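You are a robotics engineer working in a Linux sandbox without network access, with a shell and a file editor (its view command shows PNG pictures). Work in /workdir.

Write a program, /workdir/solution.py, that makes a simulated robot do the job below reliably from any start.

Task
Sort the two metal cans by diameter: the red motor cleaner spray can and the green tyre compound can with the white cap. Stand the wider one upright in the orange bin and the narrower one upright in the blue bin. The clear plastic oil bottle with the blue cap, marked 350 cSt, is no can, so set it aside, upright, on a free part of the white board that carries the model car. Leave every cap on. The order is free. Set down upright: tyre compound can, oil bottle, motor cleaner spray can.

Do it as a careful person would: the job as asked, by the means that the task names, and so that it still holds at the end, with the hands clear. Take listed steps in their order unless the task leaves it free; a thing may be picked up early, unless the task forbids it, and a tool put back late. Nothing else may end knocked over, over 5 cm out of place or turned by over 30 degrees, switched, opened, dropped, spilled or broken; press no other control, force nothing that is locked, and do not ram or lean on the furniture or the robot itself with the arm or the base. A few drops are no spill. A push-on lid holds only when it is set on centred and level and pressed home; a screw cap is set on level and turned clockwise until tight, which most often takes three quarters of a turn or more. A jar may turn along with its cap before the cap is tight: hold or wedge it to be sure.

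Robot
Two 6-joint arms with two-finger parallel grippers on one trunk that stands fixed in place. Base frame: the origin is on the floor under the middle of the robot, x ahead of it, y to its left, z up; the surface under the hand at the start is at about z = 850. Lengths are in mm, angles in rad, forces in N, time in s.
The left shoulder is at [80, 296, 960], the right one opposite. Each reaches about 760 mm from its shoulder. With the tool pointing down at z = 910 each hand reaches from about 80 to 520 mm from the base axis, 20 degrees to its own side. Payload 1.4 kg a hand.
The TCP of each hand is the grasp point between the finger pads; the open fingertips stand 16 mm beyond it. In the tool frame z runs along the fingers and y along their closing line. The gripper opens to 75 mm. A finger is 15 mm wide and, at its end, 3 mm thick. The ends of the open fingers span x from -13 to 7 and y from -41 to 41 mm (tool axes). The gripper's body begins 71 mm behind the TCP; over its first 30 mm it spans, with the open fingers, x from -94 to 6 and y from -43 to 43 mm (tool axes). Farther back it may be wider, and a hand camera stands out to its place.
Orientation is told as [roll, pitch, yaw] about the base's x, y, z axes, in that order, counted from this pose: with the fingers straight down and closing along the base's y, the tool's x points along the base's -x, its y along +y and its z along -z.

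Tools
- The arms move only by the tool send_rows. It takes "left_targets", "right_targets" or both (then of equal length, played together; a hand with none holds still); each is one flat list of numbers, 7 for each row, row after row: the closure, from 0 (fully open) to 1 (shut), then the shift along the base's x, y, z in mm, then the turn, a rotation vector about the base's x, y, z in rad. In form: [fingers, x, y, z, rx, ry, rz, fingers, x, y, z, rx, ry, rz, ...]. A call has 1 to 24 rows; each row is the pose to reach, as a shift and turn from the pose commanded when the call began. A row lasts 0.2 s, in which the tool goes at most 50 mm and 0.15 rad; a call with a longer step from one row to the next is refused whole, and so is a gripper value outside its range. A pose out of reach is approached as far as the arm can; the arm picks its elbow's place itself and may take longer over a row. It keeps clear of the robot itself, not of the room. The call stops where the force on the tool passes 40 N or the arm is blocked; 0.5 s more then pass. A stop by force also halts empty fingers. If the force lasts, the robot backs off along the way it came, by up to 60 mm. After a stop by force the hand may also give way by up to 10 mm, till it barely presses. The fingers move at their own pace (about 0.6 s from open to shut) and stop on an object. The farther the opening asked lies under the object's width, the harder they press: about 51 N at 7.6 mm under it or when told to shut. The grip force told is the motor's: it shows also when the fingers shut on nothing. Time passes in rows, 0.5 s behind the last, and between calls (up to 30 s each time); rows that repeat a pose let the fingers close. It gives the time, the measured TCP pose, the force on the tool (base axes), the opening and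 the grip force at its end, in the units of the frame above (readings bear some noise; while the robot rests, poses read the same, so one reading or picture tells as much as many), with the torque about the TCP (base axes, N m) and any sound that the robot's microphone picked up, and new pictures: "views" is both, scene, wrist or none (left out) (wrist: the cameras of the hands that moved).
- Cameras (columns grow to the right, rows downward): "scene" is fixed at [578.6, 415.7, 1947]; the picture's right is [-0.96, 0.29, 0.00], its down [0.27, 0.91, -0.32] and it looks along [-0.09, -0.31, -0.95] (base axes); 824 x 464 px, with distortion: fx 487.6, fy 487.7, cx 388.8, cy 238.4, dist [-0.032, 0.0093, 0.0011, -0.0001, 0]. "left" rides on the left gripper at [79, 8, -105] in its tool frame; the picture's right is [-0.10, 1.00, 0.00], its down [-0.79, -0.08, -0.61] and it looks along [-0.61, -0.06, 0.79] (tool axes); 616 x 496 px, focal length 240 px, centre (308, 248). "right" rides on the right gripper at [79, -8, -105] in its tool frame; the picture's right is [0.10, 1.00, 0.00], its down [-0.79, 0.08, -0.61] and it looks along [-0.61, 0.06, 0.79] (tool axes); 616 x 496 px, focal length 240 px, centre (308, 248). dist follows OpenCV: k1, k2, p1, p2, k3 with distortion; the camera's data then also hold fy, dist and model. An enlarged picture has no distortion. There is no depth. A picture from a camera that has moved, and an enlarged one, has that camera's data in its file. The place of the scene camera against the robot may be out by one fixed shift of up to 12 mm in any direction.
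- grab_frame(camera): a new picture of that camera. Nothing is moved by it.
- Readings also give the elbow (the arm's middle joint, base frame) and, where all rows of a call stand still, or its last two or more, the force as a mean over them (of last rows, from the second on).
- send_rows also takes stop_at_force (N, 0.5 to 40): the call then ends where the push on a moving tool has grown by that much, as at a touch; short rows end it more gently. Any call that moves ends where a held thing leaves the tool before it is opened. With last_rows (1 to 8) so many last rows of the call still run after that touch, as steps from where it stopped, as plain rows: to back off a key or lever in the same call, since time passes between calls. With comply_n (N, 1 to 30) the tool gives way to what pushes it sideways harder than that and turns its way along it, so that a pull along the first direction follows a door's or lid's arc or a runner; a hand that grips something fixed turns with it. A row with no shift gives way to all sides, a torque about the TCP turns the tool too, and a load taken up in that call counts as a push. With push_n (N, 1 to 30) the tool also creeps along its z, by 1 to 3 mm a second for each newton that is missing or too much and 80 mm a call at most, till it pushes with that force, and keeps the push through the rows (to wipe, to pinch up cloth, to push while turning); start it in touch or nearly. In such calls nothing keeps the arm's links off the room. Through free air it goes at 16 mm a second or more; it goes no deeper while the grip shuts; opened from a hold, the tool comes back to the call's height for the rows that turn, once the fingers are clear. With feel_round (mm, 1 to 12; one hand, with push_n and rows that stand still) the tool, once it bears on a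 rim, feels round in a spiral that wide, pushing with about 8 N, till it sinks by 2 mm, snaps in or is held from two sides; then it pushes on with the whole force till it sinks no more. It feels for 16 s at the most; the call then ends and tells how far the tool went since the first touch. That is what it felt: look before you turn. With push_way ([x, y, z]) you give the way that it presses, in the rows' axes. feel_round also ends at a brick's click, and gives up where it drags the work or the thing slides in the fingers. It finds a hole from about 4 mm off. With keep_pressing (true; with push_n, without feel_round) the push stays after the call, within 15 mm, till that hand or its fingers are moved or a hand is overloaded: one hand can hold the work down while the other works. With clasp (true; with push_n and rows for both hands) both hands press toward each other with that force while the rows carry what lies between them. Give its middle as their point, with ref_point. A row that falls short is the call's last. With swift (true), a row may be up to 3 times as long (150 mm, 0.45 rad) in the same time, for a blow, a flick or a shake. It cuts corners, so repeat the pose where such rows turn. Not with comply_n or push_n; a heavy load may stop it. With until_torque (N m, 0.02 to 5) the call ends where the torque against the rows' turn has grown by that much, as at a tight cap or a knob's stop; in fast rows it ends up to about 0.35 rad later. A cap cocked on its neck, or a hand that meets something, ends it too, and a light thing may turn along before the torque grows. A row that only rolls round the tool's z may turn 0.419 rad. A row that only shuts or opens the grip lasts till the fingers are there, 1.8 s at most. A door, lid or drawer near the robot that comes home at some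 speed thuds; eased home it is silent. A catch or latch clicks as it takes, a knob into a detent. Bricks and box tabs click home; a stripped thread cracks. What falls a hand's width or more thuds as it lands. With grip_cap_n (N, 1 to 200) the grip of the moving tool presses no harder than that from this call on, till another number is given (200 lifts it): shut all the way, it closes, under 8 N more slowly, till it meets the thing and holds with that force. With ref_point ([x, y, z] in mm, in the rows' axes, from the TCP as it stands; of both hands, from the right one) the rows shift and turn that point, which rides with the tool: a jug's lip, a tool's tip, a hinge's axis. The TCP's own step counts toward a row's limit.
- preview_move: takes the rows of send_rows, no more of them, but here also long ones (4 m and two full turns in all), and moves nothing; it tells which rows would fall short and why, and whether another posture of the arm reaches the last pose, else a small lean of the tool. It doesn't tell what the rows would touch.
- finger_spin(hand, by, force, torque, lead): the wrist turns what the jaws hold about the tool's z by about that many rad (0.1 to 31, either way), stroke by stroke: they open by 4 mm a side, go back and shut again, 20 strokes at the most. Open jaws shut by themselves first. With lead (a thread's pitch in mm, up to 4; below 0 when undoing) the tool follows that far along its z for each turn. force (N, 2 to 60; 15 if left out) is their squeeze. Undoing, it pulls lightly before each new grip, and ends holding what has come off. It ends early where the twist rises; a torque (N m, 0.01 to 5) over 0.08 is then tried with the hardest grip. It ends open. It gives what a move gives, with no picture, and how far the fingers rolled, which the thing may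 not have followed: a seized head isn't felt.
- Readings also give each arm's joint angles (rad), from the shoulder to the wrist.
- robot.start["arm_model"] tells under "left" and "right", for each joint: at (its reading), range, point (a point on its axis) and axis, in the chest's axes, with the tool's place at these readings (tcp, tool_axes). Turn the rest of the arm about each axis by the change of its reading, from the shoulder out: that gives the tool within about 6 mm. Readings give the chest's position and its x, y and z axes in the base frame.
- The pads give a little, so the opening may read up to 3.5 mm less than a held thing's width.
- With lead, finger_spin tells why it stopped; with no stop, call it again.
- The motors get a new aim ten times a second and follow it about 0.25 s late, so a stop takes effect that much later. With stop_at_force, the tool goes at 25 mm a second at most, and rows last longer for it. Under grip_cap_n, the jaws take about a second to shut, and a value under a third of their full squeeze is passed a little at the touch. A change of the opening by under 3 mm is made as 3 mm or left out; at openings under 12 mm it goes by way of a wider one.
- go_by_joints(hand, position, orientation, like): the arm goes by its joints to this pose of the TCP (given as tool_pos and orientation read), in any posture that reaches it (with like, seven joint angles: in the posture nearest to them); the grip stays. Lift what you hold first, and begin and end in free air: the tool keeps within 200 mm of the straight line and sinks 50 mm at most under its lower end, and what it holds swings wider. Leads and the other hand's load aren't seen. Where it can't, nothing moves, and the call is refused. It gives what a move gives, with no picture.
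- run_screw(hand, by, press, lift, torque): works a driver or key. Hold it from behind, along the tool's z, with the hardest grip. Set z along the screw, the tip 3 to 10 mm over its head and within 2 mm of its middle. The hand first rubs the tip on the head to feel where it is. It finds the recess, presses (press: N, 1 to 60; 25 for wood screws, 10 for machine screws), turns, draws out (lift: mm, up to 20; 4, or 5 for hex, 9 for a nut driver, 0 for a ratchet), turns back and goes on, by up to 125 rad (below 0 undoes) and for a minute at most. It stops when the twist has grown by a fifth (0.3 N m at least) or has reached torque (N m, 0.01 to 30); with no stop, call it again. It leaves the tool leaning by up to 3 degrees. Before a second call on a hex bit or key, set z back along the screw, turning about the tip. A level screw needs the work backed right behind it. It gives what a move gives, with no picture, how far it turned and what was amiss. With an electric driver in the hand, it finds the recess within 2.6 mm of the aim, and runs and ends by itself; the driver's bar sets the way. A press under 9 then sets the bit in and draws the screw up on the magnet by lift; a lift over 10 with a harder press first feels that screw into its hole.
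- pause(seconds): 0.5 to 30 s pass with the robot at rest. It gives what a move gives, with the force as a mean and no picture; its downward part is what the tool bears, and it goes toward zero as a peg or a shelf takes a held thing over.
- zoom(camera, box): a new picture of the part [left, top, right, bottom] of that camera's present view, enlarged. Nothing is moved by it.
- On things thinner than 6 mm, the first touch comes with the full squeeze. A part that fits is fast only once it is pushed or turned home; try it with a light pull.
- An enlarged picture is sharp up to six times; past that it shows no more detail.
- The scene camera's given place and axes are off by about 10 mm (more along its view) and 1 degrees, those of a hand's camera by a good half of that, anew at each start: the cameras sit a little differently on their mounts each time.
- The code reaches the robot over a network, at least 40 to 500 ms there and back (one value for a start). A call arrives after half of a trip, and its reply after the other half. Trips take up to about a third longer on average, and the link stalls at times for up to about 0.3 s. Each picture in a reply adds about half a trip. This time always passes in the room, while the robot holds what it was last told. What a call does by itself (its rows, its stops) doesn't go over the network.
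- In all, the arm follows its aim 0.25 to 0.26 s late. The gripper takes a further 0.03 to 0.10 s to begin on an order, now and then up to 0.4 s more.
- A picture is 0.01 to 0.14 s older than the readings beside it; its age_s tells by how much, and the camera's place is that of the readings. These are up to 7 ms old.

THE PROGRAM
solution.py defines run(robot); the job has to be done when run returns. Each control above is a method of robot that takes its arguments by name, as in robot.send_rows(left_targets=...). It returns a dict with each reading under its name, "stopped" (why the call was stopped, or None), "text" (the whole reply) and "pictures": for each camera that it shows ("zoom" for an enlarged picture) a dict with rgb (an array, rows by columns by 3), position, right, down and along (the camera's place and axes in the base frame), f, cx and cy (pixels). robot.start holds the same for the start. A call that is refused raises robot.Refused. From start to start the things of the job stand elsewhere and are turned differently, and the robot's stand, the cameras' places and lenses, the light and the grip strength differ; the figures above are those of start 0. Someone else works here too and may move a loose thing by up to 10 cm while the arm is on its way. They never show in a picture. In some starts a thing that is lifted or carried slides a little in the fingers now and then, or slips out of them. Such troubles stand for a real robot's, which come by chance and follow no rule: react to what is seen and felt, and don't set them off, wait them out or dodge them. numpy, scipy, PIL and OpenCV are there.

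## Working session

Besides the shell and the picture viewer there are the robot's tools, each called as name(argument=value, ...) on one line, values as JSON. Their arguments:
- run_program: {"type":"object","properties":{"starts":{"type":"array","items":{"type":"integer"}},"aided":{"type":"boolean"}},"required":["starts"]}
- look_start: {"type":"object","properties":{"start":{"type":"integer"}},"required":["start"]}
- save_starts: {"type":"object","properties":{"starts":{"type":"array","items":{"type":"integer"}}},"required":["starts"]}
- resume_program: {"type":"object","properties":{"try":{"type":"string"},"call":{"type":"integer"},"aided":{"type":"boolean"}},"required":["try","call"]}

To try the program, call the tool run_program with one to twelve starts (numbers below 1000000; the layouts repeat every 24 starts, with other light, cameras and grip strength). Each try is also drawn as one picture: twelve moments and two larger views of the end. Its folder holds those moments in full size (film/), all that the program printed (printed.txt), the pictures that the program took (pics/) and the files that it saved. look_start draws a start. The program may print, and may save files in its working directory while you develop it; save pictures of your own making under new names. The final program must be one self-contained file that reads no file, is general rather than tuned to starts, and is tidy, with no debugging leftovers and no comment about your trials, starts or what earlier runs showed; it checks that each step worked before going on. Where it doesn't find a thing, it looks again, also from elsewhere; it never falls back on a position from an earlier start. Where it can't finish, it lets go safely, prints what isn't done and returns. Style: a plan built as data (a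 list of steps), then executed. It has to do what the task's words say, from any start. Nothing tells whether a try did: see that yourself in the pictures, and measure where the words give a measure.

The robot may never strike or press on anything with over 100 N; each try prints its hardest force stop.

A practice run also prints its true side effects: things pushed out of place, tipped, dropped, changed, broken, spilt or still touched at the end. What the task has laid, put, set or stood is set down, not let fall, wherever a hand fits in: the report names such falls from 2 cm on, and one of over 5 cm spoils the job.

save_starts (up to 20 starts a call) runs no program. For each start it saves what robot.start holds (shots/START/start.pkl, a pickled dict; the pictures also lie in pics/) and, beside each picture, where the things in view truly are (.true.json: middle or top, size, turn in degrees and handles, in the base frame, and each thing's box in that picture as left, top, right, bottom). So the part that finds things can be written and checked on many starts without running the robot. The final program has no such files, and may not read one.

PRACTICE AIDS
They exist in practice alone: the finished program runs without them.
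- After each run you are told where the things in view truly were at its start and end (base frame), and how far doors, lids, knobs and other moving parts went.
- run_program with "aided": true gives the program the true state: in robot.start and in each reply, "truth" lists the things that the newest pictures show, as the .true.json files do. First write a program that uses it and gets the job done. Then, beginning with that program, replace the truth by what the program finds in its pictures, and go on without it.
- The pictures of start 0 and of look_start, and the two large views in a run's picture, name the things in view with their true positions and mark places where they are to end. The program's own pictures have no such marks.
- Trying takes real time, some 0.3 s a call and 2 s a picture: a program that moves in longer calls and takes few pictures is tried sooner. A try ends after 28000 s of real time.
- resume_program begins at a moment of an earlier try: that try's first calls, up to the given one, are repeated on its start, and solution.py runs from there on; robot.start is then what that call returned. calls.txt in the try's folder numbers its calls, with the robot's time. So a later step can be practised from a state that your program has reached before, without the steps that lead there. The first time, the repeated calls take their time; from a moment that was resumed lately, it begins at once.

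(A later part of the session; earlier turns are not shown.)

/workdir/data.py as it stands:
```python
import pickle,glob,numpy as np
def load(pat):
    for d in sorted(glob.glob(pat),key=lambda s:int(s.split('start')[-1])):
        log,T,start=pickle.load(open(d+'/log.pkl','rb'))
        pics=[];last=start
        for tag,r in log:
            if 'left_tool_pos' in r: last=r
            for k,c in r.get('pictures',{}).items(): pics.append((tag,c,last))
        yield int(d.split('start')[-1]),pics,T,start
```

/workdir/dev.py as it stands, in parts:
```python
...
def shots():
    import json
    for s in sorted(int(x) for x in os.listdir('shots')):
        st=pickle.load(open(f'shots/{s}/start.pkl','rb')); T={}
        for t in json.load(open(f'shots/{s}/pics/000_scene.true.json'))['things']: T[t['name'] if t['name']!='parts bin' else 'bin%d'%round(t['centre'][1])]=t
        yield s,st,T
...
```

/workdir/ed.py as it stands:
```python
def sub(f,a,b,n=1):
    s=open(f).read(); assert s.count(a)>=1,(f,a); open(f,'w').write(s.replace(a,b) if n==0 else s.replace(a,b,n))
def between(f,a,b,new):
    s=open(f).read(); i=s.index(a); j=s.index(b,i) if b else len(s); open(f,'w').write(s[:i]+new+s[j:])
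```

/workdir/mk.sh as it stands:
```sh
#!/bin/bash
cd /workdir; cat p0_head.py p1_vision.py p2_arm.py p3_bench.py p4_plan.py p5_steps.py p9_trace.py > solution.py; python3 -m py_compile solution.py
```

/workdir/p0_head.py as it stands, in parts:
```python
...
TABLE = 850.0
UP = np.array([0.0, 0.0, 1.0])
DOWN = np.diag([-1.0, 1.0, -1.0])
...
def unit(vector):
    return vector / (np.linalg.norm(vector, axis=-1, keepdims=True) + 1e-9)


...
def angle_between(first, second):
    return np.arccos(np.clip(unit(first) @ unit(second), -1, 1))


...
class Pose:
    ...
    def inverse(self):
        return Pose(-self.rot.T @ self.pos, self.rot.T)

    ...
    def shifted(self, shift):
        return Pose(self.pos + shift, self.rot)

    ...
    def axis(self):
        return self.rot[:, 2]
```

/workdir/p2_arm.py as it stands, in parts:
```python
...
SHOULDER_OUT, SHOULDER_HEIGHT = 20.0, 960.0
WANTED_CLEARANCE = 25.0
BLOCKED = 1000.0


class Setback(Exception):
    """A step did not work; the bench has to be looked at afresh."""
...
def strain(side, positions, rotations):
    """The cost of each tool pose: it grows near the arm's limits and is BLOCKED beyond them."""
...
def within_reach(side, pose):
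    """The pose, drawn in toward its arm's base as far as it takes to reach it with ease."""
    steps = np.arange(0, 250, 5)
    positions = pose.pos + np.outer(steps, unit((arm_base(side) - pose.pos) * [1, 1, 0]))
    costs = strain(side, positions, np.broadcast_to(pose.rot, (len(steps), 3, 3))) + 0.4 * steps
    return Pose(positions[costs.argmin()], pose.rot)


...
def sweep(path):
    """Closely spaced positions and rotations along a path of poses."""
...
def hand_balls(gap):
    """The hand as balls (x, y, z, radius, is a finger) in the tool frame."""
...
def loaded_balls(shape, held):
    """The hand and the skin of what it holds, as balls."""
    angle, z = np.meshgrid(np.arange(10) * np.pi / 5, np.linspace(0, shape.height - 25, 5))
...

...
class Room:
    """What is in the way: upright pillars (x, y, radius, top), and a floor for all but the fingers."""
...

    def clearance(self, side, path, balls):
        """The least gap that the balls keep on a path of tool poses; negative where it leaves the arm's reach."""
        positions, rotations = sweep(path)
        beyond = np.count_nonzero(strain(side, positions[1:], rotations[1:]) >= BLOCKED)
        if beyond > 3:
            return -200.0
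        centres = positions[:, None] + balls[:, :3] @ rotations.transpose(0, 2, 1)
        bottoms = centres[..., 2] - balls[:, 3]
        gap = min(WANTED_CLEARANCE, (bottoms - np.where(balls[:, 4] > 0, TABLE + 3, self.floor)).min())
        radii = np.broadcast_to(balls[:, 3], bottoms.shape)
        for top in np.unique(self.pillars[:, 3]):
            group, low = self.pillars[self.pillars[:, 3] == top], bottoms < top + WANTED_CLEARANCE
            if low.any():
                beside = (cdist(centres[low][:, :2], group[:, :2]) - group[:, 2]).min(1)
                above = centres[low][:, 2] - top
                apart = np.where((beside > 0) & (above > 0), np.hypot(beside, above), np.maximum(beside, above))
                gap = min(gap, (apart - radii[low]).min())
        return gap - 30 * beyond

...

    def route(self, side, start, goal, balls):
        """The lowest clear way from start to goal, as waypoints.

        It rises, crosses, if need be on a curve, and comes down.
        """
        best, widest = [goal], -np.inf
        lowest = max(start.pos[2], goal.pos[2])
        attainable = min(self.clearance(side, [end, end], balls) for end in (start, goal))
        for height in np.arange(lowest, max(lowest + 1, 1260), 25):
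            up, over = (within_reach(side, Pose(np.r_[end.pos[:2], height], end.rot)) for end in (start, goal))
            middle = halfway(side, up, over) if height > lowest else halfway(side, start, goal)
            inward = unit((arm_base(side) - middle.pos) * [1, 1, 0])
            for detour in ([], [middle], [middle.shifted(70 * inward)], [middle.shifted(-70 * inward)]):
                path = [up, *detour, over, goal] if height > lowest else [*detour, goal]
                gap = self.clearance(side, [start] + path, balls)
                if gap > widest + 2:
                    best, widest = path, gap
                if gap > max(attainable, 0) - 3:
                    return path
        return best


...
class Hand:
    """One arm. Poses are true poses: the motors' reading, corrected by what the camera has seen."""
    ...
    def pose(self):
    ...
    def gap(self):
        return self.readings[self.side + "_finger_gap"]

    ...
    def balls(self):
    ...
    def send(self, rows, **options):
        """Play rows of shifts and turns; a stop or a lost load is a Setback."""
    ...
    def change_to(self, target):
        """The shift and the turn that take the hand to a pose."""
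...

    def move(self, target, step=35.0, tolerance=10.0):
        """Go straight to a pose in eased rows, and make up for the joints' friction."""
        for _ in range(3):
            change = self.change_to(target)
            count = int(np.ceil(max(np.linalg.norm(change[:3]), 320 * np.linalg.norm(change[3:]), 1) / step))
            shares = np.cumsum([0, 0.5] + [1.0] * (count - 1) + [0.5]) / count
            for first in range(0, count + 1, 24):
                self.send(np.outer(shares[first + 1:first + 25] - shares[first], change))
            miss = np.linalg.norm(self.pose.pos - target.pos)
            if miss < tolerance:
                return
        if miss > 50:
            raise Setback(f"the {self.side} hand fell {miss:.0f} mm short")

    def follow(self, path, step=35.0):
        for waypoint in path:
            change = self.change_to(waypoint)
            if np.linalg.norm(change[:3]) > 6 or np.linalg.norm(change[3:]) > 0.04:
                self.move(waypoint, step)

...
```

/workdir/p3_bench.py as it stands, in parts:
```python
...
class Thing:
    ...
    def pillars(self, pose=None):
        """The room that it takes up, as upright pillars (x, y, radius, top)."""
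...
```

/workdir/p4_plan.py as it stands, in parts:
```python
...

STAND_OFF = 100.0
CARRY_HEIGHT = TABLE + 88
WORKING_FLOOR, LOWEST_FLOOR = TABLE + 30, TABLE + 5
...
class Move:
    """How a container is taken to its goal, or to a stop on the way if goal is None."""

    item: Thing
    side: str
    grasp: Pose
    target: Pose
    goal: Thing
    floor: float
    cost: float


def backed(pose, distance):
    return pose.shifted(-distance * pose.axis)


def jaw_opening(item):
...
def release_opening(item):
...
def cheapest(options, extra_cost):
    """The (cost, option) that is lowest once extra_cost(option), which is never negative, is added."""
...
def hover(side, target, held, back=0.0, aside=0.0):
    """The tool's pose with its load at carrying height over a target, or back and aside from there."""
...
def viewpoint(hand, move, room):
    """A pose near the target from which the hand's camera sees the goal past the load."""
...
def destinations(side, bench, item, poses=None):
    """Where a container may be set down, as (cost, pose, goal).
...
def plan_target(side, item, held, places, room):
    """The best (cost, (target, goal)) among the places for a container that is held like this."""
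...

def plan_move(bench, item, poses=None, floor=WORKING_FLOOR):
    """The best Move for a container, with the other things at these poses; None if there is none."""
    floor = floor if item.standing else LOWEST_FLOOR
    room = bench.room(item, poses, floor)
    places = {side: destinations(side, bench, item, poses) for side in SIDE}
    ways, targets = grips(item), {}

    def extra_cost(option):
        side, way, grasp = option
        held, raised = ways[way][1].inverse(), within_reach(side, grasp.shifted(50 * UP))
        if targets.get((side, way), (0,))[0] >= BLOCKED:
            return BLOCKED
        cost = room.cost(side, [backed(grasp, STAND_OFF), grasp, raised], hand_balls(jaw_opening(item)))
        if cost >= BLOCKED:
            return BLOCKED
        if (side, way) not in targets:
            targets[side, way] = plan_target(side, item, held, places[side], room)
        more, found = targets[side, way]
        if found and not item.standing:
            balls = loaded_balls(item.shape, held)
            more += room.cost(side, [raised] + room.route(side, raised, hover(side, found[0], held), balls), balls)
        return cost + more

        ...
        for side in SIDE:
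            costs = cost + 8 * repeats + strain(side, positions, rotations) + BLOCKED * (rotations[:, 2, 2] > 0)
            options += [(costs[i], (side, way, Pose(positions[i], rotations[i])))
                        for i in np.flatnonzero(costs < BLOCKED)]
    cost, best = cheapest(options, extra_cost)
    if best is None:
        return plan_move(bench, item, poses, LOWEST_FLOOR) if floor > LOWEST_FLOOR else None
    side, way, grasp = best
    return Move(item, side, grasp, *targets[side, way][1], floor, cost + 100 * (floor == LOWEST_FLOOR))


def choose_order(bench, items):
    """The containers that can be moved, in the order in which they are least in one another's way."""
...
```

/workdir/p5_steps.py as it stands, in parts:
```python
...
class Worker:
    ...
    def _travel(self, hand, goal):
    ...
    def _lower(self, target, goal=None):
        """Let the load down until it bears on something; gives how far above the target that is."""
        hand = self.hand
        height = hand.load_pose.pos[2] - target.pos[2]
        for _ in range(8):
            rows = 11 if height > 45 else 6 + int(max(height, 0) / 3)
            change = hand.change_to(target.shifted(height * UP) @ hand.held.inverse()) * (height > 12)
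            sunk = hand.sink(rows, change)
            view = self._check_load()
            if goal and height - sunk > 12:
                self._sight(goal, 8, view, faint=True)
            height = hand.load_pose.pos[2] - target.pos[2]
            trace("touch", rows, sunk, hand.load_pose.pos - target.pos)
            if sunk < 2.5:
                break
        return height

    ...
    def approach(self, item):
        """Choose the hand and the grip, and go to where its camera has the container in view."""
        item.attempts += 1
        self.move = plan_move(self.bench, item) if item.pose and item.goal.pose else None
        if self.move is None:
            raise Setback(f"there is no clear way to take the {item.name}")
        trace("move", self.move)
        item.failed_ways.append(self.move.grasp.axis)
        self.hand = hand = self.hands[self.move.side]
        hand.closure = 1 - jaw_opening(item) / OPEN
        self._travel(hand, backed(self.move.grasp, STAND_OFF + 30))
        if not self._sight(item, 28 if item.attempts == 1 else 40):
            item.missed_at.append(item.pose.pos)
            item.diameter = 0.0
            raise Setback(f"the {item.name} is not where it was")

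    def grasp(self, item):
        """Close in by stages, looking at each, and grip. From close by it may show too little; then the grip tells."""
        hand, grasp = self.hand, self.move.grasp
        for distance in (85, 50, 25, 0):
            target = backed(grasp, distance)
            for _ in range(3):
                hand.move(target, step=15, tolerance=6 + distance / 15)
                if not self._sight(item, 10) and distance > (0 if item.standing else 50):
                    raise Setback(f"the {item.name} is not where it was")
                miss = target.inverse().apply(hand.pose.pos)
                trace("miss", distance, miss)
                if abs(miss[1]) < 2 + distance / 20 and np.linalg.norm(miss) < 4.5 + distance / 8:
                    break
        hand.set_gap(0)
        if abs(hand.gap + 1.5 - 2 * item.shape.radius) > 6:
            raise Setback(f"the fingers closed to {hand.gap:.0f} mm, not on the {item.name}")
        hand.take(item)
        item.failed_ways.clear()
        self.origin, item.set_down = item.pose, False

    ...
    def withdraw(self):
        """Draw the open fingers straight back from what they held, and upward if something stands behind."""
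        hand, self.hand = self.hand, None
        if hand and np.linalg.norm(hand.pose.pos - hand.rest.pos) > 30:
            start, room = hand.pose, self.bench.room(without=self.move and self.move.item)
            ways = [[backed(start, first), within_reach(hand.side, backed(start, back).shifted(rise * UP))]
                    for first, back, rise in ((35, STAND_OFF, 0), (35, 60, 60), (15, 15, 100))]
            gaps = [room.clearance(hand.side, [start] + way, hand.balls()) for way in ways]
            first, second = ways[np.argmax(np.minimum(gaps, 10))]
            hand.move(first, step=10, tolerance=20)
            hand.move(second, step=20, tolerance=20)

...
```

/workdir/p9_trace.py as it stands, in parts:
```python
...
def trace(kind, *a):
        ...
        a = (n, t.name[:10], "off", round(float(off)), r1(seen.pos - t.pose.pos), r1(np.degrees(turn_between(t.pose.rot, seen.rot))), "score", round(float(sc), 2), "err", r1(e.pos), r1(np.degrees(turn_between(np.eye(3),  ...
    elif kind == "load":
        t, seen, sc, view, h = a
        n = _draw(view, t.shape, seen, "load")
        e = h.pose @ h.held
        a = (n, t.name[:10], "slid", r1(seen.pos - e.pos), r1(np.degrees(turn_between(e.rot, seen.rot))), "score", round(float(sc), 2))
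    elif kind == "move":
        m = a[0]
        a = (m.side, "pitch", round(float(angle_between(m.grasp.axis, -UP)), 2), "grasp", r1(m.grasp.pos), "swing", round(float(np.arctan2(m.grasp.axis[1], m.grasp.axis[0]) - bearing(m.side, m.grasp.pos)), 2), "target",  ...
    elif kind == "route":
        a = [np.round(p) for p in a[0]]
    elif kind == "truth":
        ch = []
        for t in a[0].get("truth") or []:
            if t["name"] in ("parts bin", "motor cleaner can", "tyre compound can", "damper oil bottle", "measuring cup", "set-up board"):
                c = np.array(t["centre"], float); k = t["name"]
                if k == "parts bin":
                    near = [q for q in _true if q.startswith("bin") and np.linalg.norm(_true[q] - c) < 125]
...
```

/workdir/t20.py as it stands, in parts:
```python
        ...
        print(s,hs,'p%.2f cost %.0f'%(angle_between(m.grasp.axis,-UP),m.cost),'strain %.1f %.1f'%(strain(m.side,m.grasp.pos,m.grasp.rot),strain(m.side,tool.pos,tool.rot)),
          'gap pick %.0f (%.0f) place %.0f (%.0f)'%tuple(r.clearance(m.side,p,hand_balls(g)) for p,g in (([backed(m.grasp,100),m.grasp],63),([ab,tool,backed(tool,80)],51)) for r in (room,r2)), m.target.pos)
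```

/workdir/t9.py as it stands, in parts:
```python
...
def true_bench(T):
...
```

```bash
cd /workdir && python3 summ.py 028 | cut -c1-200; awk '/^step approach motor/{n++} n==1' runs/028_start98/trace.txt | grep -v "^inspect" | sed -n 1,75p | cut -c1-190
```

```text
028_start98 surveys 12 extra 27 Fmax 26 cost 7.9,0.8,22.9 | sight  | load  ['there is no clear way to take the motor cleaner spra', 'there is no clear way to take the motor cleaner spra', 'there is no
028_start100 surveys 6 extra 51 Fmax 12 cost 9.0,0.4,11.4,151.0,2.8 | sight  | load  ['the tyre compound can slipped out of the hand']
028_start101 surveys 4 extra 15 Fmax 13 cost 5.8,0.5,19.5 | sight  | load  
028_start102 surveys 4 extra 15 Fmax 15 cost 9.3,0.3,7.3 | sight  | load  
028_start103 surveys 4 extra 24 Fmax 13 cost 5.8,0.3,14.5 | sight  | load  
028_start104 surveys 4 extra 15 Fmax 11 cost 0.3,18.6,9.1 | sight  | load  
028_start105 surveys 4 extra 15 Fmax 16 cost 8.0,0.1,6.2 | sight 15:moto:28:0.78 | load  
028_start108 surveys 4 extra 15 Fmax 12 cost 9.9,0.4,12.7 | sight  | load  
028_start109 surveys 4 extra 15 Fmax 12 cost 3.1,0.6,20.6 | sight  | load  
028_start111 surveys 4 extra 15 Fmax 11 cost 1.3,25.5,4.5 | sight  | load  
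028_start249 surveys 5 extra 24 Fmax 14 cost 7.8,0.1,1.1,6.7 | sight 8:blue:24:0.71 15:moto:29:0.82 16:moto:24:0.82 | load  ['the motor cleaner spray can is not where it was']
028_start254 surveys 4 extra 15 Fmax 12 cost 0.7,12.4,6.9 | sight 23:whit:25:0.84 | load  
step approach motor cleaner spray can
move left pitch 0.7 grasp [513.8 149.4 972.1] swing -0.07 target [347.8 282.  852.6] cost 0.8 orange bin 880.0
route [ 436.  181. 1071.]
send l 125.2 [ 434.1  183.4 1071.4] F [-5.7, 0.9, -5.0] gap 74.9 0.2 
sight 17 motor clea off 4 [ 4.7 -0.2 -1.3] [ 1.2 -0.6 -0.2] score 0.86 err [ 2.2  3.1 -3.7] [ 0.9  0.1 -1. ]
step grasp motor cleaner spray can
send l 127.8 [ 465.   168.5 1042.5] F [2.7, 0.4, 2.9] gap 74.9 0.0 
sight 18 motor clea off 1 [-0.  -0.5  0.7] [ 0.1 -0.1 -0. ] score 0.87 err [ 2.7  4.1 -3.2] [ 1.   0.1 -1.1]
miss 85 [-4.9   0.04 -2.13]
send l 129.9 [ 483.1  162.2 1006.6] F [-3.3, 1.5, 0.7] gap 74.9 0.1 
sight 19 motor clea off 1 [ 0.  -0.7  0.5] [ 0.  -0.2 -0. ] score 0.86 err [ 2.8  4.9 -2.8] [ 1.   0.3 -1.2]
miss 50 [3.32 0.97 2.54]
send l 131.8 [499.5 155.6 992.9] F [-2.8, 1.3, -0.4] gap 74.9 0.1 
sight 20 motor clea off 0 [-0.1 -0.4  0.4] [-0.   0.1  0. ] score 0.84 err [ 3.3  5.1 -2.7] [ 1.   0.2 -1.1]
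miss 25 [-1.03  0.37 -0.9 ]
send l 133.7 [511.9 150.1 968.7] F [-3.6, 2.0, -1.0] gap 74.9 0.1 
sight 21 motor clea off 0 [ 0.2 -0.4  0.5] [-0.  -0.2 -0. ] score 0.85 err [ 3.6  5.4 -2.2] [ 1.   0.4 -1.2]
miss 0 [3.98 0.28 1.74]
send l 136.0 [513.2 149.7 968.7] F [-3.4, 0.7, -0.3] gap 65.3 49.9 
step lift motor cleaner spray can
truth ('motor cle', [505.0, 148.0, 944.0], 9.0, 4)
send l 137.9 [503.8 153.2 974.6] F [-4.7, 2.0, -5.9] gap 65.3 49.8 
truth ('motor cle', [514.0, 145.0, 956.0], 9.0, 2)
send l 139.3 [512.4 150.6 987.1] F [-3.4, 0.7, -5.5] gap 65.3 49.5 
truth ('motor cle', [519.0, 144.0, 1032.0], 9.0, 0)
send l 141.1 [ 516.5  149.9 1062.4] F [-6.1, 1.6, -8.6] gap 65.3 50.0 
load 22 motor clea slid [-0.1 -1.1  0.1] [ 0.   0.1 -0. ] score 0.89
hold 54.03
step carry motor cleaner spray can
route [ 302.  214. 1057.]
truth ('motor cle', [308.0, 205.0, 1033.0], 27.0, 1)
send l 146.1 [ 305.1  210.9 1064.7] F [2.1, -0.7, -0.4] gap 65.0 48.8 
load 23 motor clea slid [-0.6  1.1 -0.8] [0.1 0.  0. ] score 0.87
sight 24 orange bin off 7 [ 4.7  5.2 -3.5] [ 0.2 -0.7  0.7] score 0.61 err [ 2.9  1.9 -7.6] [ 1.7  1.1 -0.8]
truth ('motor cle', [349.0, 278.0, 998.0], 30.0, 1)
send l 152.1 [ 341.5  281.2 1032.4] F [-0.6, -0.7, -2.1] gap 65.0 48.7 
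load 25 motor clea slid [ 0.4  0.4 -0.4] [ 0.2  0.1 -0. ] score 0.85
sight 26 orange bin off 4 [-3.9 -1.1  2.5] [ 0.   0.4 -0. ] score 0.7 err [ 2.4  3.1 -3.8] [ 1.7  0.7 -0.8]
miss 62 [-2.59 -0.4  -4.49]
step set_down motor cleaner spray can
truth ('motor cle', [350.0, 278.0, 963.0], 29.0, 0)
send l 157.1 [345.4 282.9 995.4] F [1.2, -1.5, -0.8] gap 65.0 48.4 
load 27 motor clea slid [ 0.3 -0.5 -0.6] [-0.1  0.1  0. ] score 0.83
sight 28 orange bin off 1 [-0.9 -0.   0.6] [0.2 0.3 0.2] score 0.61 err [ 2.6  3.7 -3.2] [ 2.   0.4 -0.8]
touch 11 34.45 [-1.52 -0.16 21.81]
truth ('motor cle', [355.0, 278.0, 944.0], 29.0, 2)
send l 162.5 [350.3 282.3 975.4] F [2.3, 0.0, 2.0] gap 65.0 48.3 
load 29 motor clea slid [-0.7 -0.1  0.6] [-0.1  0.1 -0. ] score 0.74
touch 13 19.45 [ 6.63 -1.55  3.06]
send l 166.5 [350.8 282.  975.4] F [1.2, 0.2, 1.6] gap 65.0 48.4 
load 30 motor clea slid [-0.5  0.5  0.5] [0.2 0.  0. ] score 0.73
touch 7 -0.07 [ 7.48 -1.47  3.66]
truth ('motor cle', [363.0, 277.0, 943.0], 29.0, 0) ('bin278', [360.0, 277.0, 875.0], 164.0, 0)
send l 170.1 [356.1 281.9 978.6] F [1.3, -0.8, 1.5] gap 74.9 0.0 
step withdraw
send l 171.8 [ 334.3  282.2 1001.4] F [0.7, 1.0, -2.0] gap 74.9 0.0 
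send l 173.6 [ 289.4  283.5 1053.2] F [1.6, 1.4, -2.9] gap 74.9 0.0 
step retire
route [ 170.  540. 1130.]
send l 176.8 [ 170.6  538.6 1132.1] F [-0.5, -1.6, -3.8] gap 74.9 0.0 
step survey
cup [379.15 122.91 850.  ] 0.68
spots [[641.0, 21.0], [638.0, -3.0], [635.0, 213.0], [659.0, 6.0]]
step confirm motor cleaner spray can
step approach oil bottle
move left pitch 0.81 grasp [525.2  64.2 894.1] swing -0.32 target [634.7 212.8 867.1] cost 22.9 white board 880.0
route [ 171.  539. 1157.] [ 450.  135. 1157.] [459. 131. 984.]
send l 184.7 [ 168.6  538.9 1156.9] F [-0.6, -2.9, -7.3] gap 63.0 0.0 
send l 189.3 [ 450.2  138.3 1159.3] F [-4.8, 2.0, -5.7] gap 63.0 0.0 
send l 191.5 [ 461.6  128.3 1004.9] F [4.4, -1.9, 12.5] gap 63.0 0.1 
send l 192.6 [ 463.3  130.1 1007.6] F [-3.6, -1.2, 18.6] gap 63.0 0.1 
send l 193.8 [ 464.4  130.2 1002.7] F [-4.8, -2.9, 25.7] gap 63.0 0.1 
sight 31 oil bottle off 4 [-4.   3.5 -7.2] [0.6 1.4 0.1] score 0.8 err [-2.4  2.8 -5.4] [ 1.6 -0.9 -0.4]
step grasp oil bottle
truth ('motor cle', [365.0, 338.0, 916.0], 26.0, 70) ('bin278', [356.0, 360.0, 875.0], 177.0, 0)
```

```bash
cd /workdir && ls *.py | tr '\n' ' '; ls shots | tr '\n' ' '; echo; for f in planall.py plantest.py t_plan.py; do [ -f $f ] && { echo "# $f"; cat $f; }; done | head -70; grep -n "truth" runs/028_start98/trace.txt | head -3 | cut -c1-400
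```

```text
base.py data.py dev.py ds.py ed.py ends.py final_v1.py keep.py kin.py lst.py margins.py misses.py mkds.py mont.py moved.py ov1.py p0_head.py p1_vision.py p2_arm.py p3_bench.py p4_plan.py p5_steps.py p8_blind.py p8_hook.py p8_move.py p9_trace.py probe_touch.py slips.py solution.py story.py summ.py t1.py t10.py t11.py t12.py t13.py t14.py t15.py t16.py t17.py t18.py t19.py t2.py t20.py t21.py t22.py t23.py t24.py t25.py t26.py t27.py t28.py t29.py t3.py t30.py t4.py t5.py t6.py t7.py t8.py t9.py tilt.py 0 1 12 13 14 15 16 17 18 19 2 20 21 22 23 24 25 26 28 29 3 30 31 32 33 4 5 6 7 8 9 
2:truth ('tyre comp', [527.0, -80.0, 897.0], -90.0, 4) ('bin-77', [345.0, -77.0, 875.0], 155.0, 0) ('damper oi', [527.0, 60.0, 905.0], 129.0, 0) ('set-up bo', [808.0, 100.0, 860.0], -90.0, 0) ('motor cle', [516.0, 145.0, 939.0], 8.0, 0) ('bin278', [350.0, 278.0, 875.0], 164.0, 0) ('measuring', [380.0, 120.0, 879.0], -90.0, 0)
71:truth ('tyre comp', [523.0, -82.0, 908.0], -90.0, 2)
73:truth ('tyre comp', [527.0, -81.0, 915.0], -90.0, 2)
```

```bash
cd /workdir && grep -l "choose_order" *.py | tr '\n' ' '; echo; cat margins.py | head -30; for f in $(grep -l "choose_order" t[0-9]*.py | tail -1); do echo "# $f"; cat $f; done; cat dev.py | head -50
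```

```text
final_v1.py keep.py p4_plan.py p5_steps.py solution.py t28.py t6.py t7.py t9.py 
import re,glob,sys,json
import numpy as np
N={'motor':'motor cleaner can','tyre':'tyre compound can','oil':'damper oil bottle'}
rows={k:[] for k in N}
for f in sorted(glob.glob('runs/%s_start*/trace.txt'%sys.argv[1])):
    try: T=[t for l in list(open(f[:-9]+'truth.jsonl'))[:12] for t in json.loads(l)[1]]
    except: continue
    if not T: continue
    L=open(f).read().split('step survey')[1].split('step ')[0].split('\n')
    for k,n in N.items():
        c=next((np.array(t['centre'][:2]) for t in T if t['name']==n),None)
        if c is None: continue
        R=[(np.array(re.search(r'\[(.*?)\]',l)[1].split(),float)[:2],float(l.split()[-1])) for l in L if l.startswith('inspect '+k)]
        tr=max([s for p,s in R if np.linalg.norm(p-c)<15],default=0); fa=max([(s,tuple(p.round())) for p,s in R if np.linalg.norm(p-c)>=15],default=(0,0))
        rows[k].append((round(tr-fa[0],2),f[5:-10],tr,fa[0],[int(x) for x in fa[1]] if fa[1] else 0))
for k in rows: print(k,len(rows[k]),'true min',min(r[2] for r in rows[k]),'false max',max(r[3] for r in rows[k])); [print('  ',*r) for r in sorted(rows[k])[:6]]
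# t9.py
from dev import *
import time
def true_bench(T):
    b=Bench(None)
    bins=sorted([k for k in T if k.startswith('bin')],key=lambda k:-T[k]['centre'][1])
    for t,n in zip(b.items+b.bins,list(SH)+bins): t.pose=true_pose(T,n)
    by=T['set-up board']['centre'][1]; b.board.pose=Pose(np.array([808,by,850.]))
    b.clutter=np.array([(x,by+y,4,CAR_TOP) for x in np.arange(622,920,6) for y in np.arange(-62,63,6) if abs(y)<40 or 630<x<665 or x>700])
    b.cup.pose=Pose(np.array([380,by+20,850.]))
    b.board_spots=[np.array([x,by+y,867.]) for x,y in ((641,105),(641,-105),(632,84),(632,-84),(664,106),(664,-106))]
    b.assign_goals(); return b
if __name__=='__main__':
  for s,st,T in shots():
    if s>23: break
    t0=time.time(); b=true_bench(T); poses={}; out=[]
    for it in choose_order(b,b.items):
        m=plan_move(b,it,poses); poses[it]=m.target
        tool=m.target@(m.grasp.inverse()@it.pose).inverse()
        out.append('%s %s h%.0f p%.2f c%.0f%s'%(it.name[:3],m.side[0],m.grasp.pos[2]-850,angle_between(m.grasp.axis,-UP),m.cost,'' if m.goal else ' STOP'))
    print(s,'%.0fs'%(time.time()-t0),' | '.join(out),flush=True)
  for sd in SIDE: print(strain(sd,np.array([250.,230*SIDE[sd],1060]),aim(0,.4)), strain(sd,Hand(None,sd,{}).rest.pos,Hand(None,sd,{}).rest.rot))
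import sys,os,pickle,glob
exec(''.join(open('/workdir/'+f).read() for f in ('p0_head.py','p1_vision.py','p2_arm.py','p3_bench.py','p4_plan.py','p5_steps.py'))); trace=lambda *a:None
from mont import mont
from data import load
np.set_printoptions(precision=1,suppress=True,linewidth=200)
def tool(r,h): return Pose(np.array(r[h+'_tool_pos'],float), Rotation.from_euler('xyz',r[h+'_orientation']).as_matrix()@DOWN)
COL=[(0,255,0),(255,255,0),(255,255,0),(0,255,255),(255,0,255),(255,0,0),(0,0,255)]
def draw(view,items,S=3,pad=25,size=None):
    im=cv2.resize(view.data['rgb'][...,::-1],None,fx=S,fy=S,interpolation=cv2.INTER_CUBIC); al=[]
    for shape,pose in items:
        P,_,_,seen=(x[0] for x in placed_edges(view,shape,pose.pos[None],pose.rot[None]))
        uv=(view.project(P[seen])+0.5)*S-0.5; al.append(uv)
        for q,ch in zip(uv,shape.channel[seen]): cv2.circle(im,tuple(np.round(q*16).astype(int)),20,COL[ch],-1,cv2.LINE_AA,4)
    al=np.vstack(al)
    if pad is None or not len(al): return im
    c=(al.min(0)+al.max(0))/2; w=np.ptp(al,axis=0).max()/2+pad*S
    return cv2.getRectSubPix(im,(int(2*w),int(2*w)),tuple(float(x) for x in c))
def residuals(view,shape,pose,span=3):
    P,N,T,seen=(x[0] for x in placed_edges(view,shape,pose.pos[None],pose.rot[None]))
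    px=view.project(P); n=unit(view.project(P+T)-px)[:,::-1]*[1,-1]
    g=((view.project(P+N)-px)*n).sum(1); n*=np.sign(g)[:,None]; g=np.abs(g)+1e-6
    st=np.linspace(-span,span,61); L=px[:,None]+(st[None,:,None]*g[:,None,None])*n[:,None]
    rise=view.sample(shape.channel[:,None],L+1.2*n[:,None])-view.sample(shape.channel[:,None],L-1.2*n[:,None])
    b=rise.argmax(1); s=rise.max(1)/CONTRAST[shape.channel]
    return np.where(seen&(s>0.3),st[b],np.nan), np.where(seen,s,np.nan)
SH={'motor cleaner can':SPRAY_CAN,'tyre compound can':TYRE_CAN,'damper oil bottle':OIL_BOTTLE}
def mount(c,r,h):
    v=View(c); t=tool(r,h); F=Fingers()
    p=search(v,F,t.pos+grid([-15]*3,[15]*3,3),t.rot,2)[0]
    p,sc=fit(v,F,p,[8]*3+[.01]*3,prior=t)
    return p.inverse()@t
def true_pose(T,n):
    t=T[n]; c=np.array(t['centre'],float)
    if n.startswith('bin'): return Pose(np.r_[c[:2],850],about_z(np.radians(t['yaw'])))
    R=turn([0,-np.radians(t['tilt']),0])
    return Pose(c-R[:,2]*t['size'][2]/2,R)
def shape_of(T,n):
    if n in SH: return SH[n]
    return ORANGE_BIN if n==max((k for k in T if k.startswith('bin')),key=lambda k:T[k]['centre'][1]) else BLUE_BIN
def shots():
    import json
    for s in sorted(int(x) for x in os.listdir('shots')):
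        st=pickle.load(open(f'shots/{s}/start.pkl','rb')); T={}
        for t in json.load(open(f'shots/{s}/pics/000_scene.true.json'))['things']: T[t['name'] if t['name']!='parts bin' else 'bin%d'%round(t['centre'][1])]=t
        yield s,st,T
class Multi:
    def __init__(s,items): s.items=items; s.channel=np.concatenate([a.channel for a,b in items])
    def edges(s,eyes,pick=slice(None)):
        out=[]
        for sh,p in s.items:
```

```bash
cd /workdir && cat > t31.py <<'EOF'
from t9 import *
def gaps(side,room,path,balls):
    return Room(room.pillars,-1e9).clearance(side,path,balls[:,:].copy()*[1,1,1,1,0])
def report(b):
    out=[]
    for it in choose_order(b,b.items):
        m=plan_move(b,it); hand=Hand(None,m.side,{}); side=m.side
        room=b.room(without=it); full=b.room(); balls=hand_balls(jaw_opening(it)); held=m.grasp.inverse()@it.pose
        look=backed(m.grasp,globals().get('LOOK_OUT',STAND_OFF+30)) if not hasattr(m,'lookout') else m.lookout
        path=full.route(side,hand.rest,look,balls)
        g0=gaps(side,full,[hand.rest]+path,balls); g1=gaps(side,room,[look,m.grasp],balls)
        tool=m.target@held.inverse(); lb=loaded_balls(it.shape,held)
        up=within_reach(side,m.grasp.shifted((CARRY_HEIGHT-it.pose.pos[2])*UP))
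        g2=gaps(side,room,[m.grasp,up],balls)
        hand.readings={side+'_finger_gap':2*it.shape.radius,side+'_tool_pos':up.pos,side+'_orientation':Rotation.from_matrix(up.rot@DOWN.T).as_euler('xyz')}
        hand.load,hand.held=it,held
        vp=viewpoint(hand,m,b.room(without=it,floor=m.floor)) if m.goal else hover(side,m.target,held)
        g3=gaps(side,room,[up]+room.route(side,up,vp,lb)+[hover(side,m.target,held)],lb)
        g4=gaps(side,room,[hover(side,m.target,held),tool,backed(tool,STAND_OFF)],hand_balls(release_opening(it)))
        it.pose=m.target
        out.append('%s %s c%2.0f [%s]%s'%(it.name[:3],side[0],m.cost,' '.join('%3.0f'%g for g in (g0,g1,g2,g3,g4)),'' if m.goal else ' STOP'))
    return ' | '.join(out)
if __name__=='__main__':
  rng=np.random.default_rng(int(sys.argv[1]) if len(sys.argv)>1 else 0)
  for s,st,T in shots():
    if s>23: break
    t0=time.time(); b=true_bench(T)
    if len(sys.argv)>1:
        for t in b.items+b.bins+[b.cup]: t.pose=t.pose.shifted(np.r_[rng.normal(0,4,2),0])
    r=report(b); print('%2d'%s,'%2.0fs'%(time.time()-t0),r,flush=True)
EOF
python3 t31.py; for r in runs/0*_start{2,26,74,98,50}/trace.txt; do echo $r; grep "^move" $r | cut -c1-120; done 2>/dev/null | tail -12
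```

```text
 0  6s tyr l c 6 [ 25  25  25  25  21] | mot l c 1 [ 25  25  25  25  25] | oil l c15 [ 25  24  24  25   8]
 1  8s tyr l c 8 [ 25  25  25  25  22] | mot l c 1 [ 25  25  25  20  25] | oil l c14 [ 25  25  25  25   8]
 2  7s tyr l c 7 [ 25  20  20  25   2] | mot l c 3 [ 25  25  25  25  25] | oil l c17 [  0   2  19  25  14]
 3 11s tyr r c 6 [ 25  17  17  22  12] | mot r c 0 [ 25  25  25  25  25] | oil r c22 [ 25  12  12  20   4]
 4 12s tyr l c14 [ 25  24  24  24   6] | oil l c18 [ 25  25  25 -65 -200] | mot l c 0 [ 25  25  25  25  25]
 5 11s tyr l c 7 [ 25  25  25  24  18] | oil l c16 [ 25  13  13  25 -200] | mot l c 3 [ 25  25  25  25  25]
 6 17s mot r c 1 [ 25  25  25  23  25] | tyr r c30 [ 23  18  20  24   6] | oil r c22 [ 25  15  15  23   5]
 7  8s mot l c 1 [ 25  25  25  25  25] | tyr l c11 [ 25  17  17  25 -200] | oil l c16 [ 25  25  25 -43 -200]
 8 10s mot r c 3 [ 25  25  25  24  25] | oil r c21 [ 25  20  20  25   5] | tyr r c11 [ 25  25  25  25  22]
 9  9s mot r c 0 [ 25  25  25  23  25] | oil r c21 [ 25  25  25  25   5] | tyr r c10 [ 25  25  25 -200 -200]
12 12s tyr l c19 [ 25  25  25  25   3] | mot l c 0 [ 25  25  25  25  25] | oil l c19 [ 25  25  25 -128 -200]
13 11s tyr l c23 [ 25  24  24  25   1] | oil l c16 [ 25  25  25  25   9] | mot l c 3 [ 25  25  25  25  25]
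14 10s mot l c 1 [ 25  25  25  22  25] | oil l c18 [ 25  25  25 -99 -200] | tyr l c 7 [ 25  18  18  25  24]
15  7s mot r c 3 [ 25  24  25  22  25] | oil r c20 [ 25  22  24  23   5] | tyr r c 5 [ 25  25  25  25   2]
16 12s tyr r c 8 [ 25  17  17  24   6] | mot r c 1 [ 25  25  25  25  25] | oil r c27 [ 25  16  16  25  -7]
17  6s tyr l c 5 [ 25  18  18  25  25] | mot l c 3 [ 25  25  25  25  25] | oil l c16 [ 25  25  25  25  10]
18 10s mot r c 2 [ 25  25  25  25  25] | tyr r c10 [ 25  25  25  25   4] | oil r c20 [ 25  14  14  25   5]
19  8s tyr l c10 [ 25  25  25  25  14] | mot l c 1 [ 25  25  25  24  25] | oil l c14 [ 25  25  25  25   9]
20 10s tyr l c18 [ 25  25  25  25  13] | mot l c 3 [ 25  25  25  25  25] | oil l c15 [ 25  23  23  25  10]
21 12s mot r c 1 [ 25  25  25  23  25] | tyr r c10 [ 25  25  25 -200 -200] | oil r c23 [ 25  17  17  21   5]
22  8s oil l c21 [ -5  17  17  25 -200] | tyr l c 9 [ 25  25  25  25  19] | mot l c 3 [ 25  25  25  25  25]
23 10s tyr l c12 [ 25  25  25  25  10] | mot l c 3 [ 25  25  25  -3  25] | oil l c20 [ -7  17  17 -200 -200]
move right pitch 0.71 grasp [442.8 -70.2 881.8] swing -0.79 target [455.  -65.2 850. ] cost 129.7 None 855.0
move left pitch 0.56 grasp [456.5 -55.7 886. ] swing -0.06 target [327.4 -67.6 852.7] cost 6.9 blue bin 898.0
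runs/0*_start26/trace.txt
runs/023_start74/trace.txt
move right pitch 0.62 grasp [527.2 -77.9 886.1] swing -0.04 target [347.5 -75.8 852.8] cost 7.8 blue bin 880.0
move left pitch 0.7 grasp [518.3 145.6 972.1] swing -0.07 target [352.1 278.7 852.8] cost 0.9 orange bin 880.0
move left pitch 0.8 grasp [529.7  61.5 894.1] swing -0.31 target [645.1 203.2 866.7] cost 20.5 white board 880.0
runs/028_start98/trace.txt
move right pitch 0.61 grasp [522.6 -74.8 886. ] swing -0.07 target [343.2 -72.7 852.8] cost 7.9 blue bin 880.0
move left pitch 0.7 grasp [513.8 149.4 972.1] swing -0.07 target [347.8 282.  852.6] cost 0.8 orange bin 880.0
move left pitch 0.81 grasp [525.2  64.2 894.1] swing -0.32 target [634.7 212.8 867.1] cost 22.9 white board 880.0
runs/0*_start50/trace.txt
```

```bash
cd /workdir && cat > /tmp/e1.py <<'EOF'
from ed import *
between('p2_arm.py', '''    def clearance(self, side, path, balls):
''', '''    def route(self, side, start, goal, balls):
''', '''    def gaps(self, side, path, balls):
        """The least gap that the balls keep on a path of tool poses, to the floor and to the pillars of each height.

        The gap to the floor is negative, too, where the path leaves the arm's reach.
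        """
        positions, rotations = sweep(path)
        beyond = np.count_nonzero(strain(side, positions[1:], rotations[1:]) >= BLOCKED)
        if beyond > 3:
            return {self.floor: -200.0}
        centres = positions[:, None] + balls[:, :3] @ rotations.transpose(0, 2, 1)
        bottoms = centres[..., 2] - balls[:, 3]
        gap = (bottoms - np.where(balls[:, 4] > 0, TABLE + 3, self.floor)).min()
        gaps = {TABLE: min(gap, WANTED_CLEARANCE) - 30 * beyond}
        radii = np.broadcast_to(balls[:, 3], bottoms.shape)
        for top in np.unique(self.pillars[:, 3]):
            group, low = self.pillars[self.pillars[:, 3] == top], bottoms < top + WANTED_CLEARANCE
            if low.any():
                beside = (cdist(centres[low][:, :2], group[:, :2]) - group[:, 2]).min(1)
                above = centres[low][:, 2] - top
                apart = np.where((beside > 0) & (above > 0), np.hypot(beside, above), np.maximum(beside, above))
                gaps[top] = min((apart - radii[low]).min(), WANTED_CLEARANCE)
        return gaps

    def clearance(self, side, path, balls):
        return min(self.gaps(side, path, balls).values())

    def cost(self, side, path, balls):
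        """The cost of the narrowest gap on a path, with more for coming near what is tall enough to topple."""
        gaps = self.gaps(side, path, balls)
        least = min(gaps.values())
        tall = min([WANTED_CLEARANCE] + [gap for top, gap in gaps.items() if top > TALL])
        return ((WANTED_CLEARANCE - least) ** 2 + 2 * (WANTED_CLEARANCE - tall) ** 2) / 30 + BLOCKED * (least < -2)

''')
sub('p2_arm.py', 'return {self.floor: -200.0}', 'return {TABLE: -200.0}')
sub('p2_arm.py', '''WANTED_CLEARANCE = 25.0
''', '''WANTED_CLEARANCE = 25.0
TALL = TABLE + 90
''')
between('p2_arm.py', '''    def move(self, target, step=35.0, tolerance=10.0):
''', '''    def follow(self, path, step=35.0):
''', '''    def glide(self, change, step):
        """Make a change of pose in eased rows."""
        count = int(np.ceil(max(np.linalg.norm(change[:3]), 320 * np.linalg.norm(change[3:]), 1) / step))
        shares = np.cumsum([0, 0.5] + [1.0] * (count - 1) + [0.5]) / count
        for first in range(0, count + 1, 24):
            self.send(np.outer(shares[first + 1:first + 25] - shares[first], change))

    def move(self, target, step=35.0, tolerance=10.0):
        """Go straight to a pose and make up for the joints' friction; back off from what does not give way."""
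        for attempt in range(3):
            change = self.change_to(target)
            self.glide(change, step)
            offset = self.pose.pos - target.pos
            miss, push = np.linalg.norm(offset), unit(offset) @ self.readings[self.side + "_force"]
            trace("short", attempt, miss, push, offset)
            if miss < tolerance:
                return
            if attempt and miss > 12 and push > 12 and offset[2] > -6:
                self.glide(-3 * change * [1, 1, 1, 0, 0, 0], step)
                raise Setback(f"something is in the way of the {self.side} hand")
        if miss > 50:
            raise Setback(f"the {self.side} hand fell {miss:.0f} mm short")

''')
sub('p4_plan.py', '''STAND_OFF = 100.0
''', '''LOOK_OUT = 130.0
''')
sub('p4_plan.py', '''    grasp: Pose
    target: Pose
''', '''    grasp: Pose
    way_in: np.ndarray
    target: Pose
''')
sub('p4_plan.py', '''    floor: float
    cost: float

''', '''    floor: float
    cost: float

    def short_of_grasp(self, distance):
        return self.grasp.shifted(-distance * self.way_in)

''')
sub('p4_plan.py', '''def plan_move(bench''', '''def plan_way_in(side, item, grasp, room):
    """The best (cost, direction) to close in on a grasp: along the fingers or, past tall things, more steeply."""
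    def extra_cost(way_in):
        return room.cost(side, [grasp.shifted(-LOOK_OUT * way_in), grasp, raised], hand_balls(jaw_opening(item)))

    raised = within_reach(side, grasp.shifted(50 * UP))
    return cheapest([(2 * steep, unit(grasp.axis - steep * UP)) for steep in (0, 1, 2.5)], extra_cost)


def plan_move(bench''')
sub('p4_plan.py', '''        held, raised = ways[way][1].inverse(), within_reach(side, grasp.shifted(50 * UP))
        if targets.get((side, way), (0,))[0] >= BLOCKED:
            return BLOCKED
        cost = room.cost(side, [backed(grasp, STAND_OFF), grasp, raised], hand_balls(jaw_opening(item)))
''', '''        held = ways[way][1].inverse()
        if targets.get((side, way), (0,))[0] >= BLOCKED:
            return BLOCKED
        cost, _ = plan_way_in(side, item, grasp, room)
''')
sub('p4_plan.py', '''            balls = loaded_balls(item.shape, held)
            more +=''', '''            balls, raised = loaded_balls(item.shape, held), within_reach(side, grasp.shifted(50 * UP))
            more +=''')
sub('p4_plan.py', '''    return Move(item, side, grasp, *targets''', '''    _, way_in = plan_way_in(side, item, grasp, room)
    return Move(item, side, grasp, way_in, *targets''')
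sub('p5_steps.py', 'self._travel(hand, backed(self.move.grasp, STAND_OFF + 30))', 'self._travel(hand, self.move.short_of_grasp(LOOK_OUT))')
sub('p5_steps.py', '''        hand, grasp = self.hand, self.move.grasp
        for distance in (85, 50, 25, 0):
            target = backed(grasp, distance)
''', '''        hand = self.hand
        for distance in (85, 50, 25, 0):
            target = self.move.short_of_grasp(distance)
''')
sub('p5_steps.py', '(35, STAND_OFF, 0)', '(35, 100, 0)')
sub('p9_trace.py', '''    elif kind == "route":''', '''    elif kind == "short":
        if a[1] < 10:
            return
    elif kind == "route":''')
sub('p9_trace.py', '''m.goal and m.goal.name, m.floor)''', '''m.goal and m.goal.name, m.floor, "steep", round(float(angle_between(m.way_in, m.grasp.axis)), 2))''')
sub('t31.py', '''look=backed(m.grasp,globals().get('LOOK_OUT',STAND_OFF+30)) if not hasattr(m,'lookout') else m.lookout''', '''look=m.short_of_grasp(LOOK_OUT)
        m.target,m.goal=plan_target(side,it,held,destinations(side,b,it),b.room(without=it,floor=m.floor))[1]''')
sub('t31.py', 'backed(tool,STAND_OFF)', 'backed(tool,80)')
sub('t31.py', '''    return Room(room.pillars,-1e9).clearance(side,path,balls[:,:].copy()*[1,1,1,1,0])''', '''    g=Room(room.pillars,-1e9).gaps(side,path,balls*[1,1,1,1,0]); t=min([25]+[v for k,v in g.items() if k>TALL]); a=min(g.values())
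    return '%2.0f'%a+('*' if t<=a<25 else ' ')''')
sub('t31.py', """'%s %s c%2.0f [%s]%s'%(it.name[:3],side[0],m.cost,' '.join('%3.0f'%g for g in (g0,g1,g2,g3,g4))""", """'%s %s h%.0f s%.1f c%2.0f [%s]%s'%(it.name[:3],side[0],m.grasp.pos[2]-850,angle_between(m.way_in,m.grasp.axis),m.cost,''.join((g0,g1,g2,g3,g4))""")
EOF
PYTHONPATH=. python3 /tmp/e1.py && ./mk.sh && grep -n STAND_OFF p[0-5]*.py; python3 t31.py
```

```text
 0 11s tyr l h36 s0.0 c 6 [25 25 25 25 21 ] | mot l h124 s0.0 c 1 [25 25 25 25*25 ] | oil l h44 s0.0 c15 [25 24 24 25  8 ]
 1 15s tyr l h36 s0.0 c 8 [25 25 25 25 23 ] | mot l h124 s0.0 c 1 [25 25 25 20*25 ] | oil l h44 s0.0 c14 [25 25 25 25  8 ]
 2 14s tyr l h36 s0.0 c 8 [25 25 25 25 18 ] | oil l h44 s0.0 c17 [25 19 19 25  9 ] | mot l h124 s0.0 c 3 [25 25 25 25 25 ]
 3 18s tyr r h36 s0.0 c 6 [25 17 17 25 24 ] | mot r h124 s0.0 c 0 [25 25 25 25 25 ] | oil r h44 s0.0 c22 [25 12 12 21  5 ]
 4 20s tyr l h36 s0.0 c14 [25 24 24 24*11 ] | oil l h44 s0.0 c18 [25 25 25 25  8 ] | mot l h124 s0.0 c 0 [25 25 25 25 25 ]
 5 19s tyr l h36 s0.0 c 7 [25 25 25 24*18 ] | oil l h44 s0.0 c16 [25 13 13 25  9 ] | mot l h124 s0.0 c 3 [25 25 25 25 25 ]
 6 33s tyr r h45 s0.0 c32 [25 25 25 25 13 ] | mot r h124 s0.0 c 1 [25 25 25 23*25 ] | oil r h44 s0.0 c22 [25 15 15 22  5 ]
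 7 17s tyr l h38 s0.0 c10 [25 21 21 25 23 ] | mot l h124 s0.0 c 2 [25 25 25 22*25 ] | oil l h44 s0.0 c16 [25 25 25 25  8 ]
 8 20s mot r h124 s0.0 c 3 [25 25 25 24*25 ] | oil r h44 s0.0 c21 [25 20 20 22  5 ] | tyr r h36 s0.0 c11 [25 25 25 25 24 ]
 9 19s mot r h124 s0.0 c 0 [25 25 25 23*25 ] | oil r h44 s0.0 c21 [25 25 25 22  5 ] | tyr r h36 s0.0 c10 [25 25 25 25 23 ]
12 23s tyr l h38 s0.0 c19 [25 25 25 25  3 ] | mot l h124 s0.0 c 0 [25 25 25 25 25 ] | oil l h44 s0.0 c19 [25 25 25 25  8 ]
13 23s tyr l h36 s0.0 c23 [25 24 24 22* 0 ] | oil l h44 s0.0 c16 [25 25 25 25  9 ] | mot l h124 s0.0 c 3 [25 25 25 25 25 ]
14 17s mot l h124 s0.0 c 1 [25 25 25 25 25 ] | oil l h44 s0.0 c18 [25 25 25 25  8 ] | tyr l h36 s0.0 c 7 [25 18 18 25 22 ]
15 15s mot r h124 s0.0 c 3 [25 24*25 22*25 ] | oil r h44 s0.0 c20 [25 22 24 22  5 ] | tyr r h36 s0.0 c 5 [25 25 25 25 22 ]
16 24s tyr r h36 s0.0 c 8 [25 17 17 24*21 ] | mot r h124 s0.0 c 1 [25 25 25 25 25 ] | oil r h44 s0.0 c27 [25 16 16 22  5 ]
17 13s tyr l h36 s0.0 c 5 [25 18 18 25 21 ] | mot l h124 s0.0 c 3 [25 25 25 25 25 ] | oil l h44 s0.0 c16 [25 25 25 25  9 ]
18 19s mot r h124 s0.0 c 2 [25 25 25 25 25 ] | tyr r h36 s0.0 c10 [25 25 25 25 20 ] | oil r h44 s0.0 c20 [25 14 14 22  5 ]
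19 14s tyr l h36 s0.0 c10 [25 25 25 25 14 ] | mot l h124 s0.0 c 1 [25 25 25 23*25 ] | oil l h44 s0.0 c14 [25 25 25 25  8 ]
20 21s tyr l h38 s0.0 c18 [25 25 25 24* 8 ] | mot l h124 s0.0 c 3 [25 25 25 24*25 ] | oil l h44 s0.0 c15 [25 23 23 25  9 ]
21 23s mot r h124 s0.0 c 1 [25 25 25 23*25 ] | oil r h44 s0.0 c23 [25 17 17 21  5 ] | tyr r h36 s0.0 c10 [25 25 25 25 20 ]
22 20s oil l h44 s0.0 c27 [-5 17 17 25  4 ] | tyr l h36 s0.0 c 9 [25 25 25 25 19 ] | mot l h124 s0.0 c 3 [25 25 25 25 25 ]
23 23s tyr l h36 s0.0 c14 [25 25 25 25 15 ] | mot l h124 s0.0 c 3 [25 25*25*-3*25 ] | oil l h44 s0.0 c20 [-7*17 17 25  9 ]
```

```bash
cd /workdir && cat > t32.py <<'EOF'
from t31 import *
for s,st,T in shots():
    if s not in (22,23): continue
    b=true_bench(T)
    for it in choose_order(b,b.items):
        m=plan_move(b,it); hand=Hand(None,m.side,{}); side=m.side
        room=b.room(without=it); full=b.room(); balls=hand_balls(jaw_opening(it)); held=m.grasp.inverse()@it.pose
        look=m.short_of_grasp(LOOK_OUT)
        path=[hand.rest]+full.route(side,hand.rest,look,balls)
        print(s,it.name,'pitch %.2f'%angle_between(m.grasp.axis,-UP),'yaw %.2f'%np.arctan2(*m.grasp.axis[1::-1]))
        for a,c in zip(path,path[1:]): print('  ',c.pos,{int(k):round(v) for k,v in full.gaps(side,[a,c],balls).items() if v<25}, strain(side,c.pos,c.rot).round())
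        m.target,m.goal=plan_target(side,it,held,destinations(side,b,it),b.room(without=it,floor=m.floor))[1]
        lb=loaded_balls(it.shape,held); up=within_reach(side,m.grasp.shifted((CARRY_HEIGHT-it.pose.pos[2])*UP))
        hand.readings={side+'_finger_gap':2*it.shape.radius,side+'_tool_pos':up.pos,side+'_orientation':Rotation.from_matrix(up.rot@DOWN.T).as_euler('xyz')}
        hand.load,hand.held=it,held
        vp=viewpoint(hand,m,b.room(without=it,floor=m.floor)); path=[up]+room.route(side,up,vp,lb)+[hover(side,m.target,held)]
        if it is b.spray_can and s==23:
          for a,c in zip(path,path[1:]): print('  c',c.pos,{int(k):round(v) for k,v in room.gaps(side,[a,c],lb).items() if v<25})
        it.pose=m.target
EOF
python3 t32.py
```

```text
22 oil bottle pitch 0.80 yaw 0.98
   [458.2 129.5 984.6] {850: -5} 1051.0
22 tyre compound can pitch 0.60 yaw 0.00
   [440.6 288.  993.3] {} 0.0
22 motor cleaner spray can pitch 0.95 yaw -0.75
   [ 444.2   -8.  1049.4] {} 1.0
23 tyre compound can pitch 0.70 yaw 0.00
   [431.3 240.  985.4] {} 1.0
23 motor cleaner spray can pitch 0.95 yaw -0.75
   [ 444.2   -8.  1049.4] {} 1.0
  c [ 490.7  -54.6 1085. ] {963: -2}
  c [ 295.4  187.1 1085. ] {963: -3}
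  c [ 295.4  187.1 1060. ] {}
  c [ 353.  246. 1060.] {}
23 oil bottle pitch 0.80 yaw -1.57
   [ 390.   309.7 1057.3] {1046: 4} 3.0
   [470.   75.3 984.6] {1046: -7} 6.0
```

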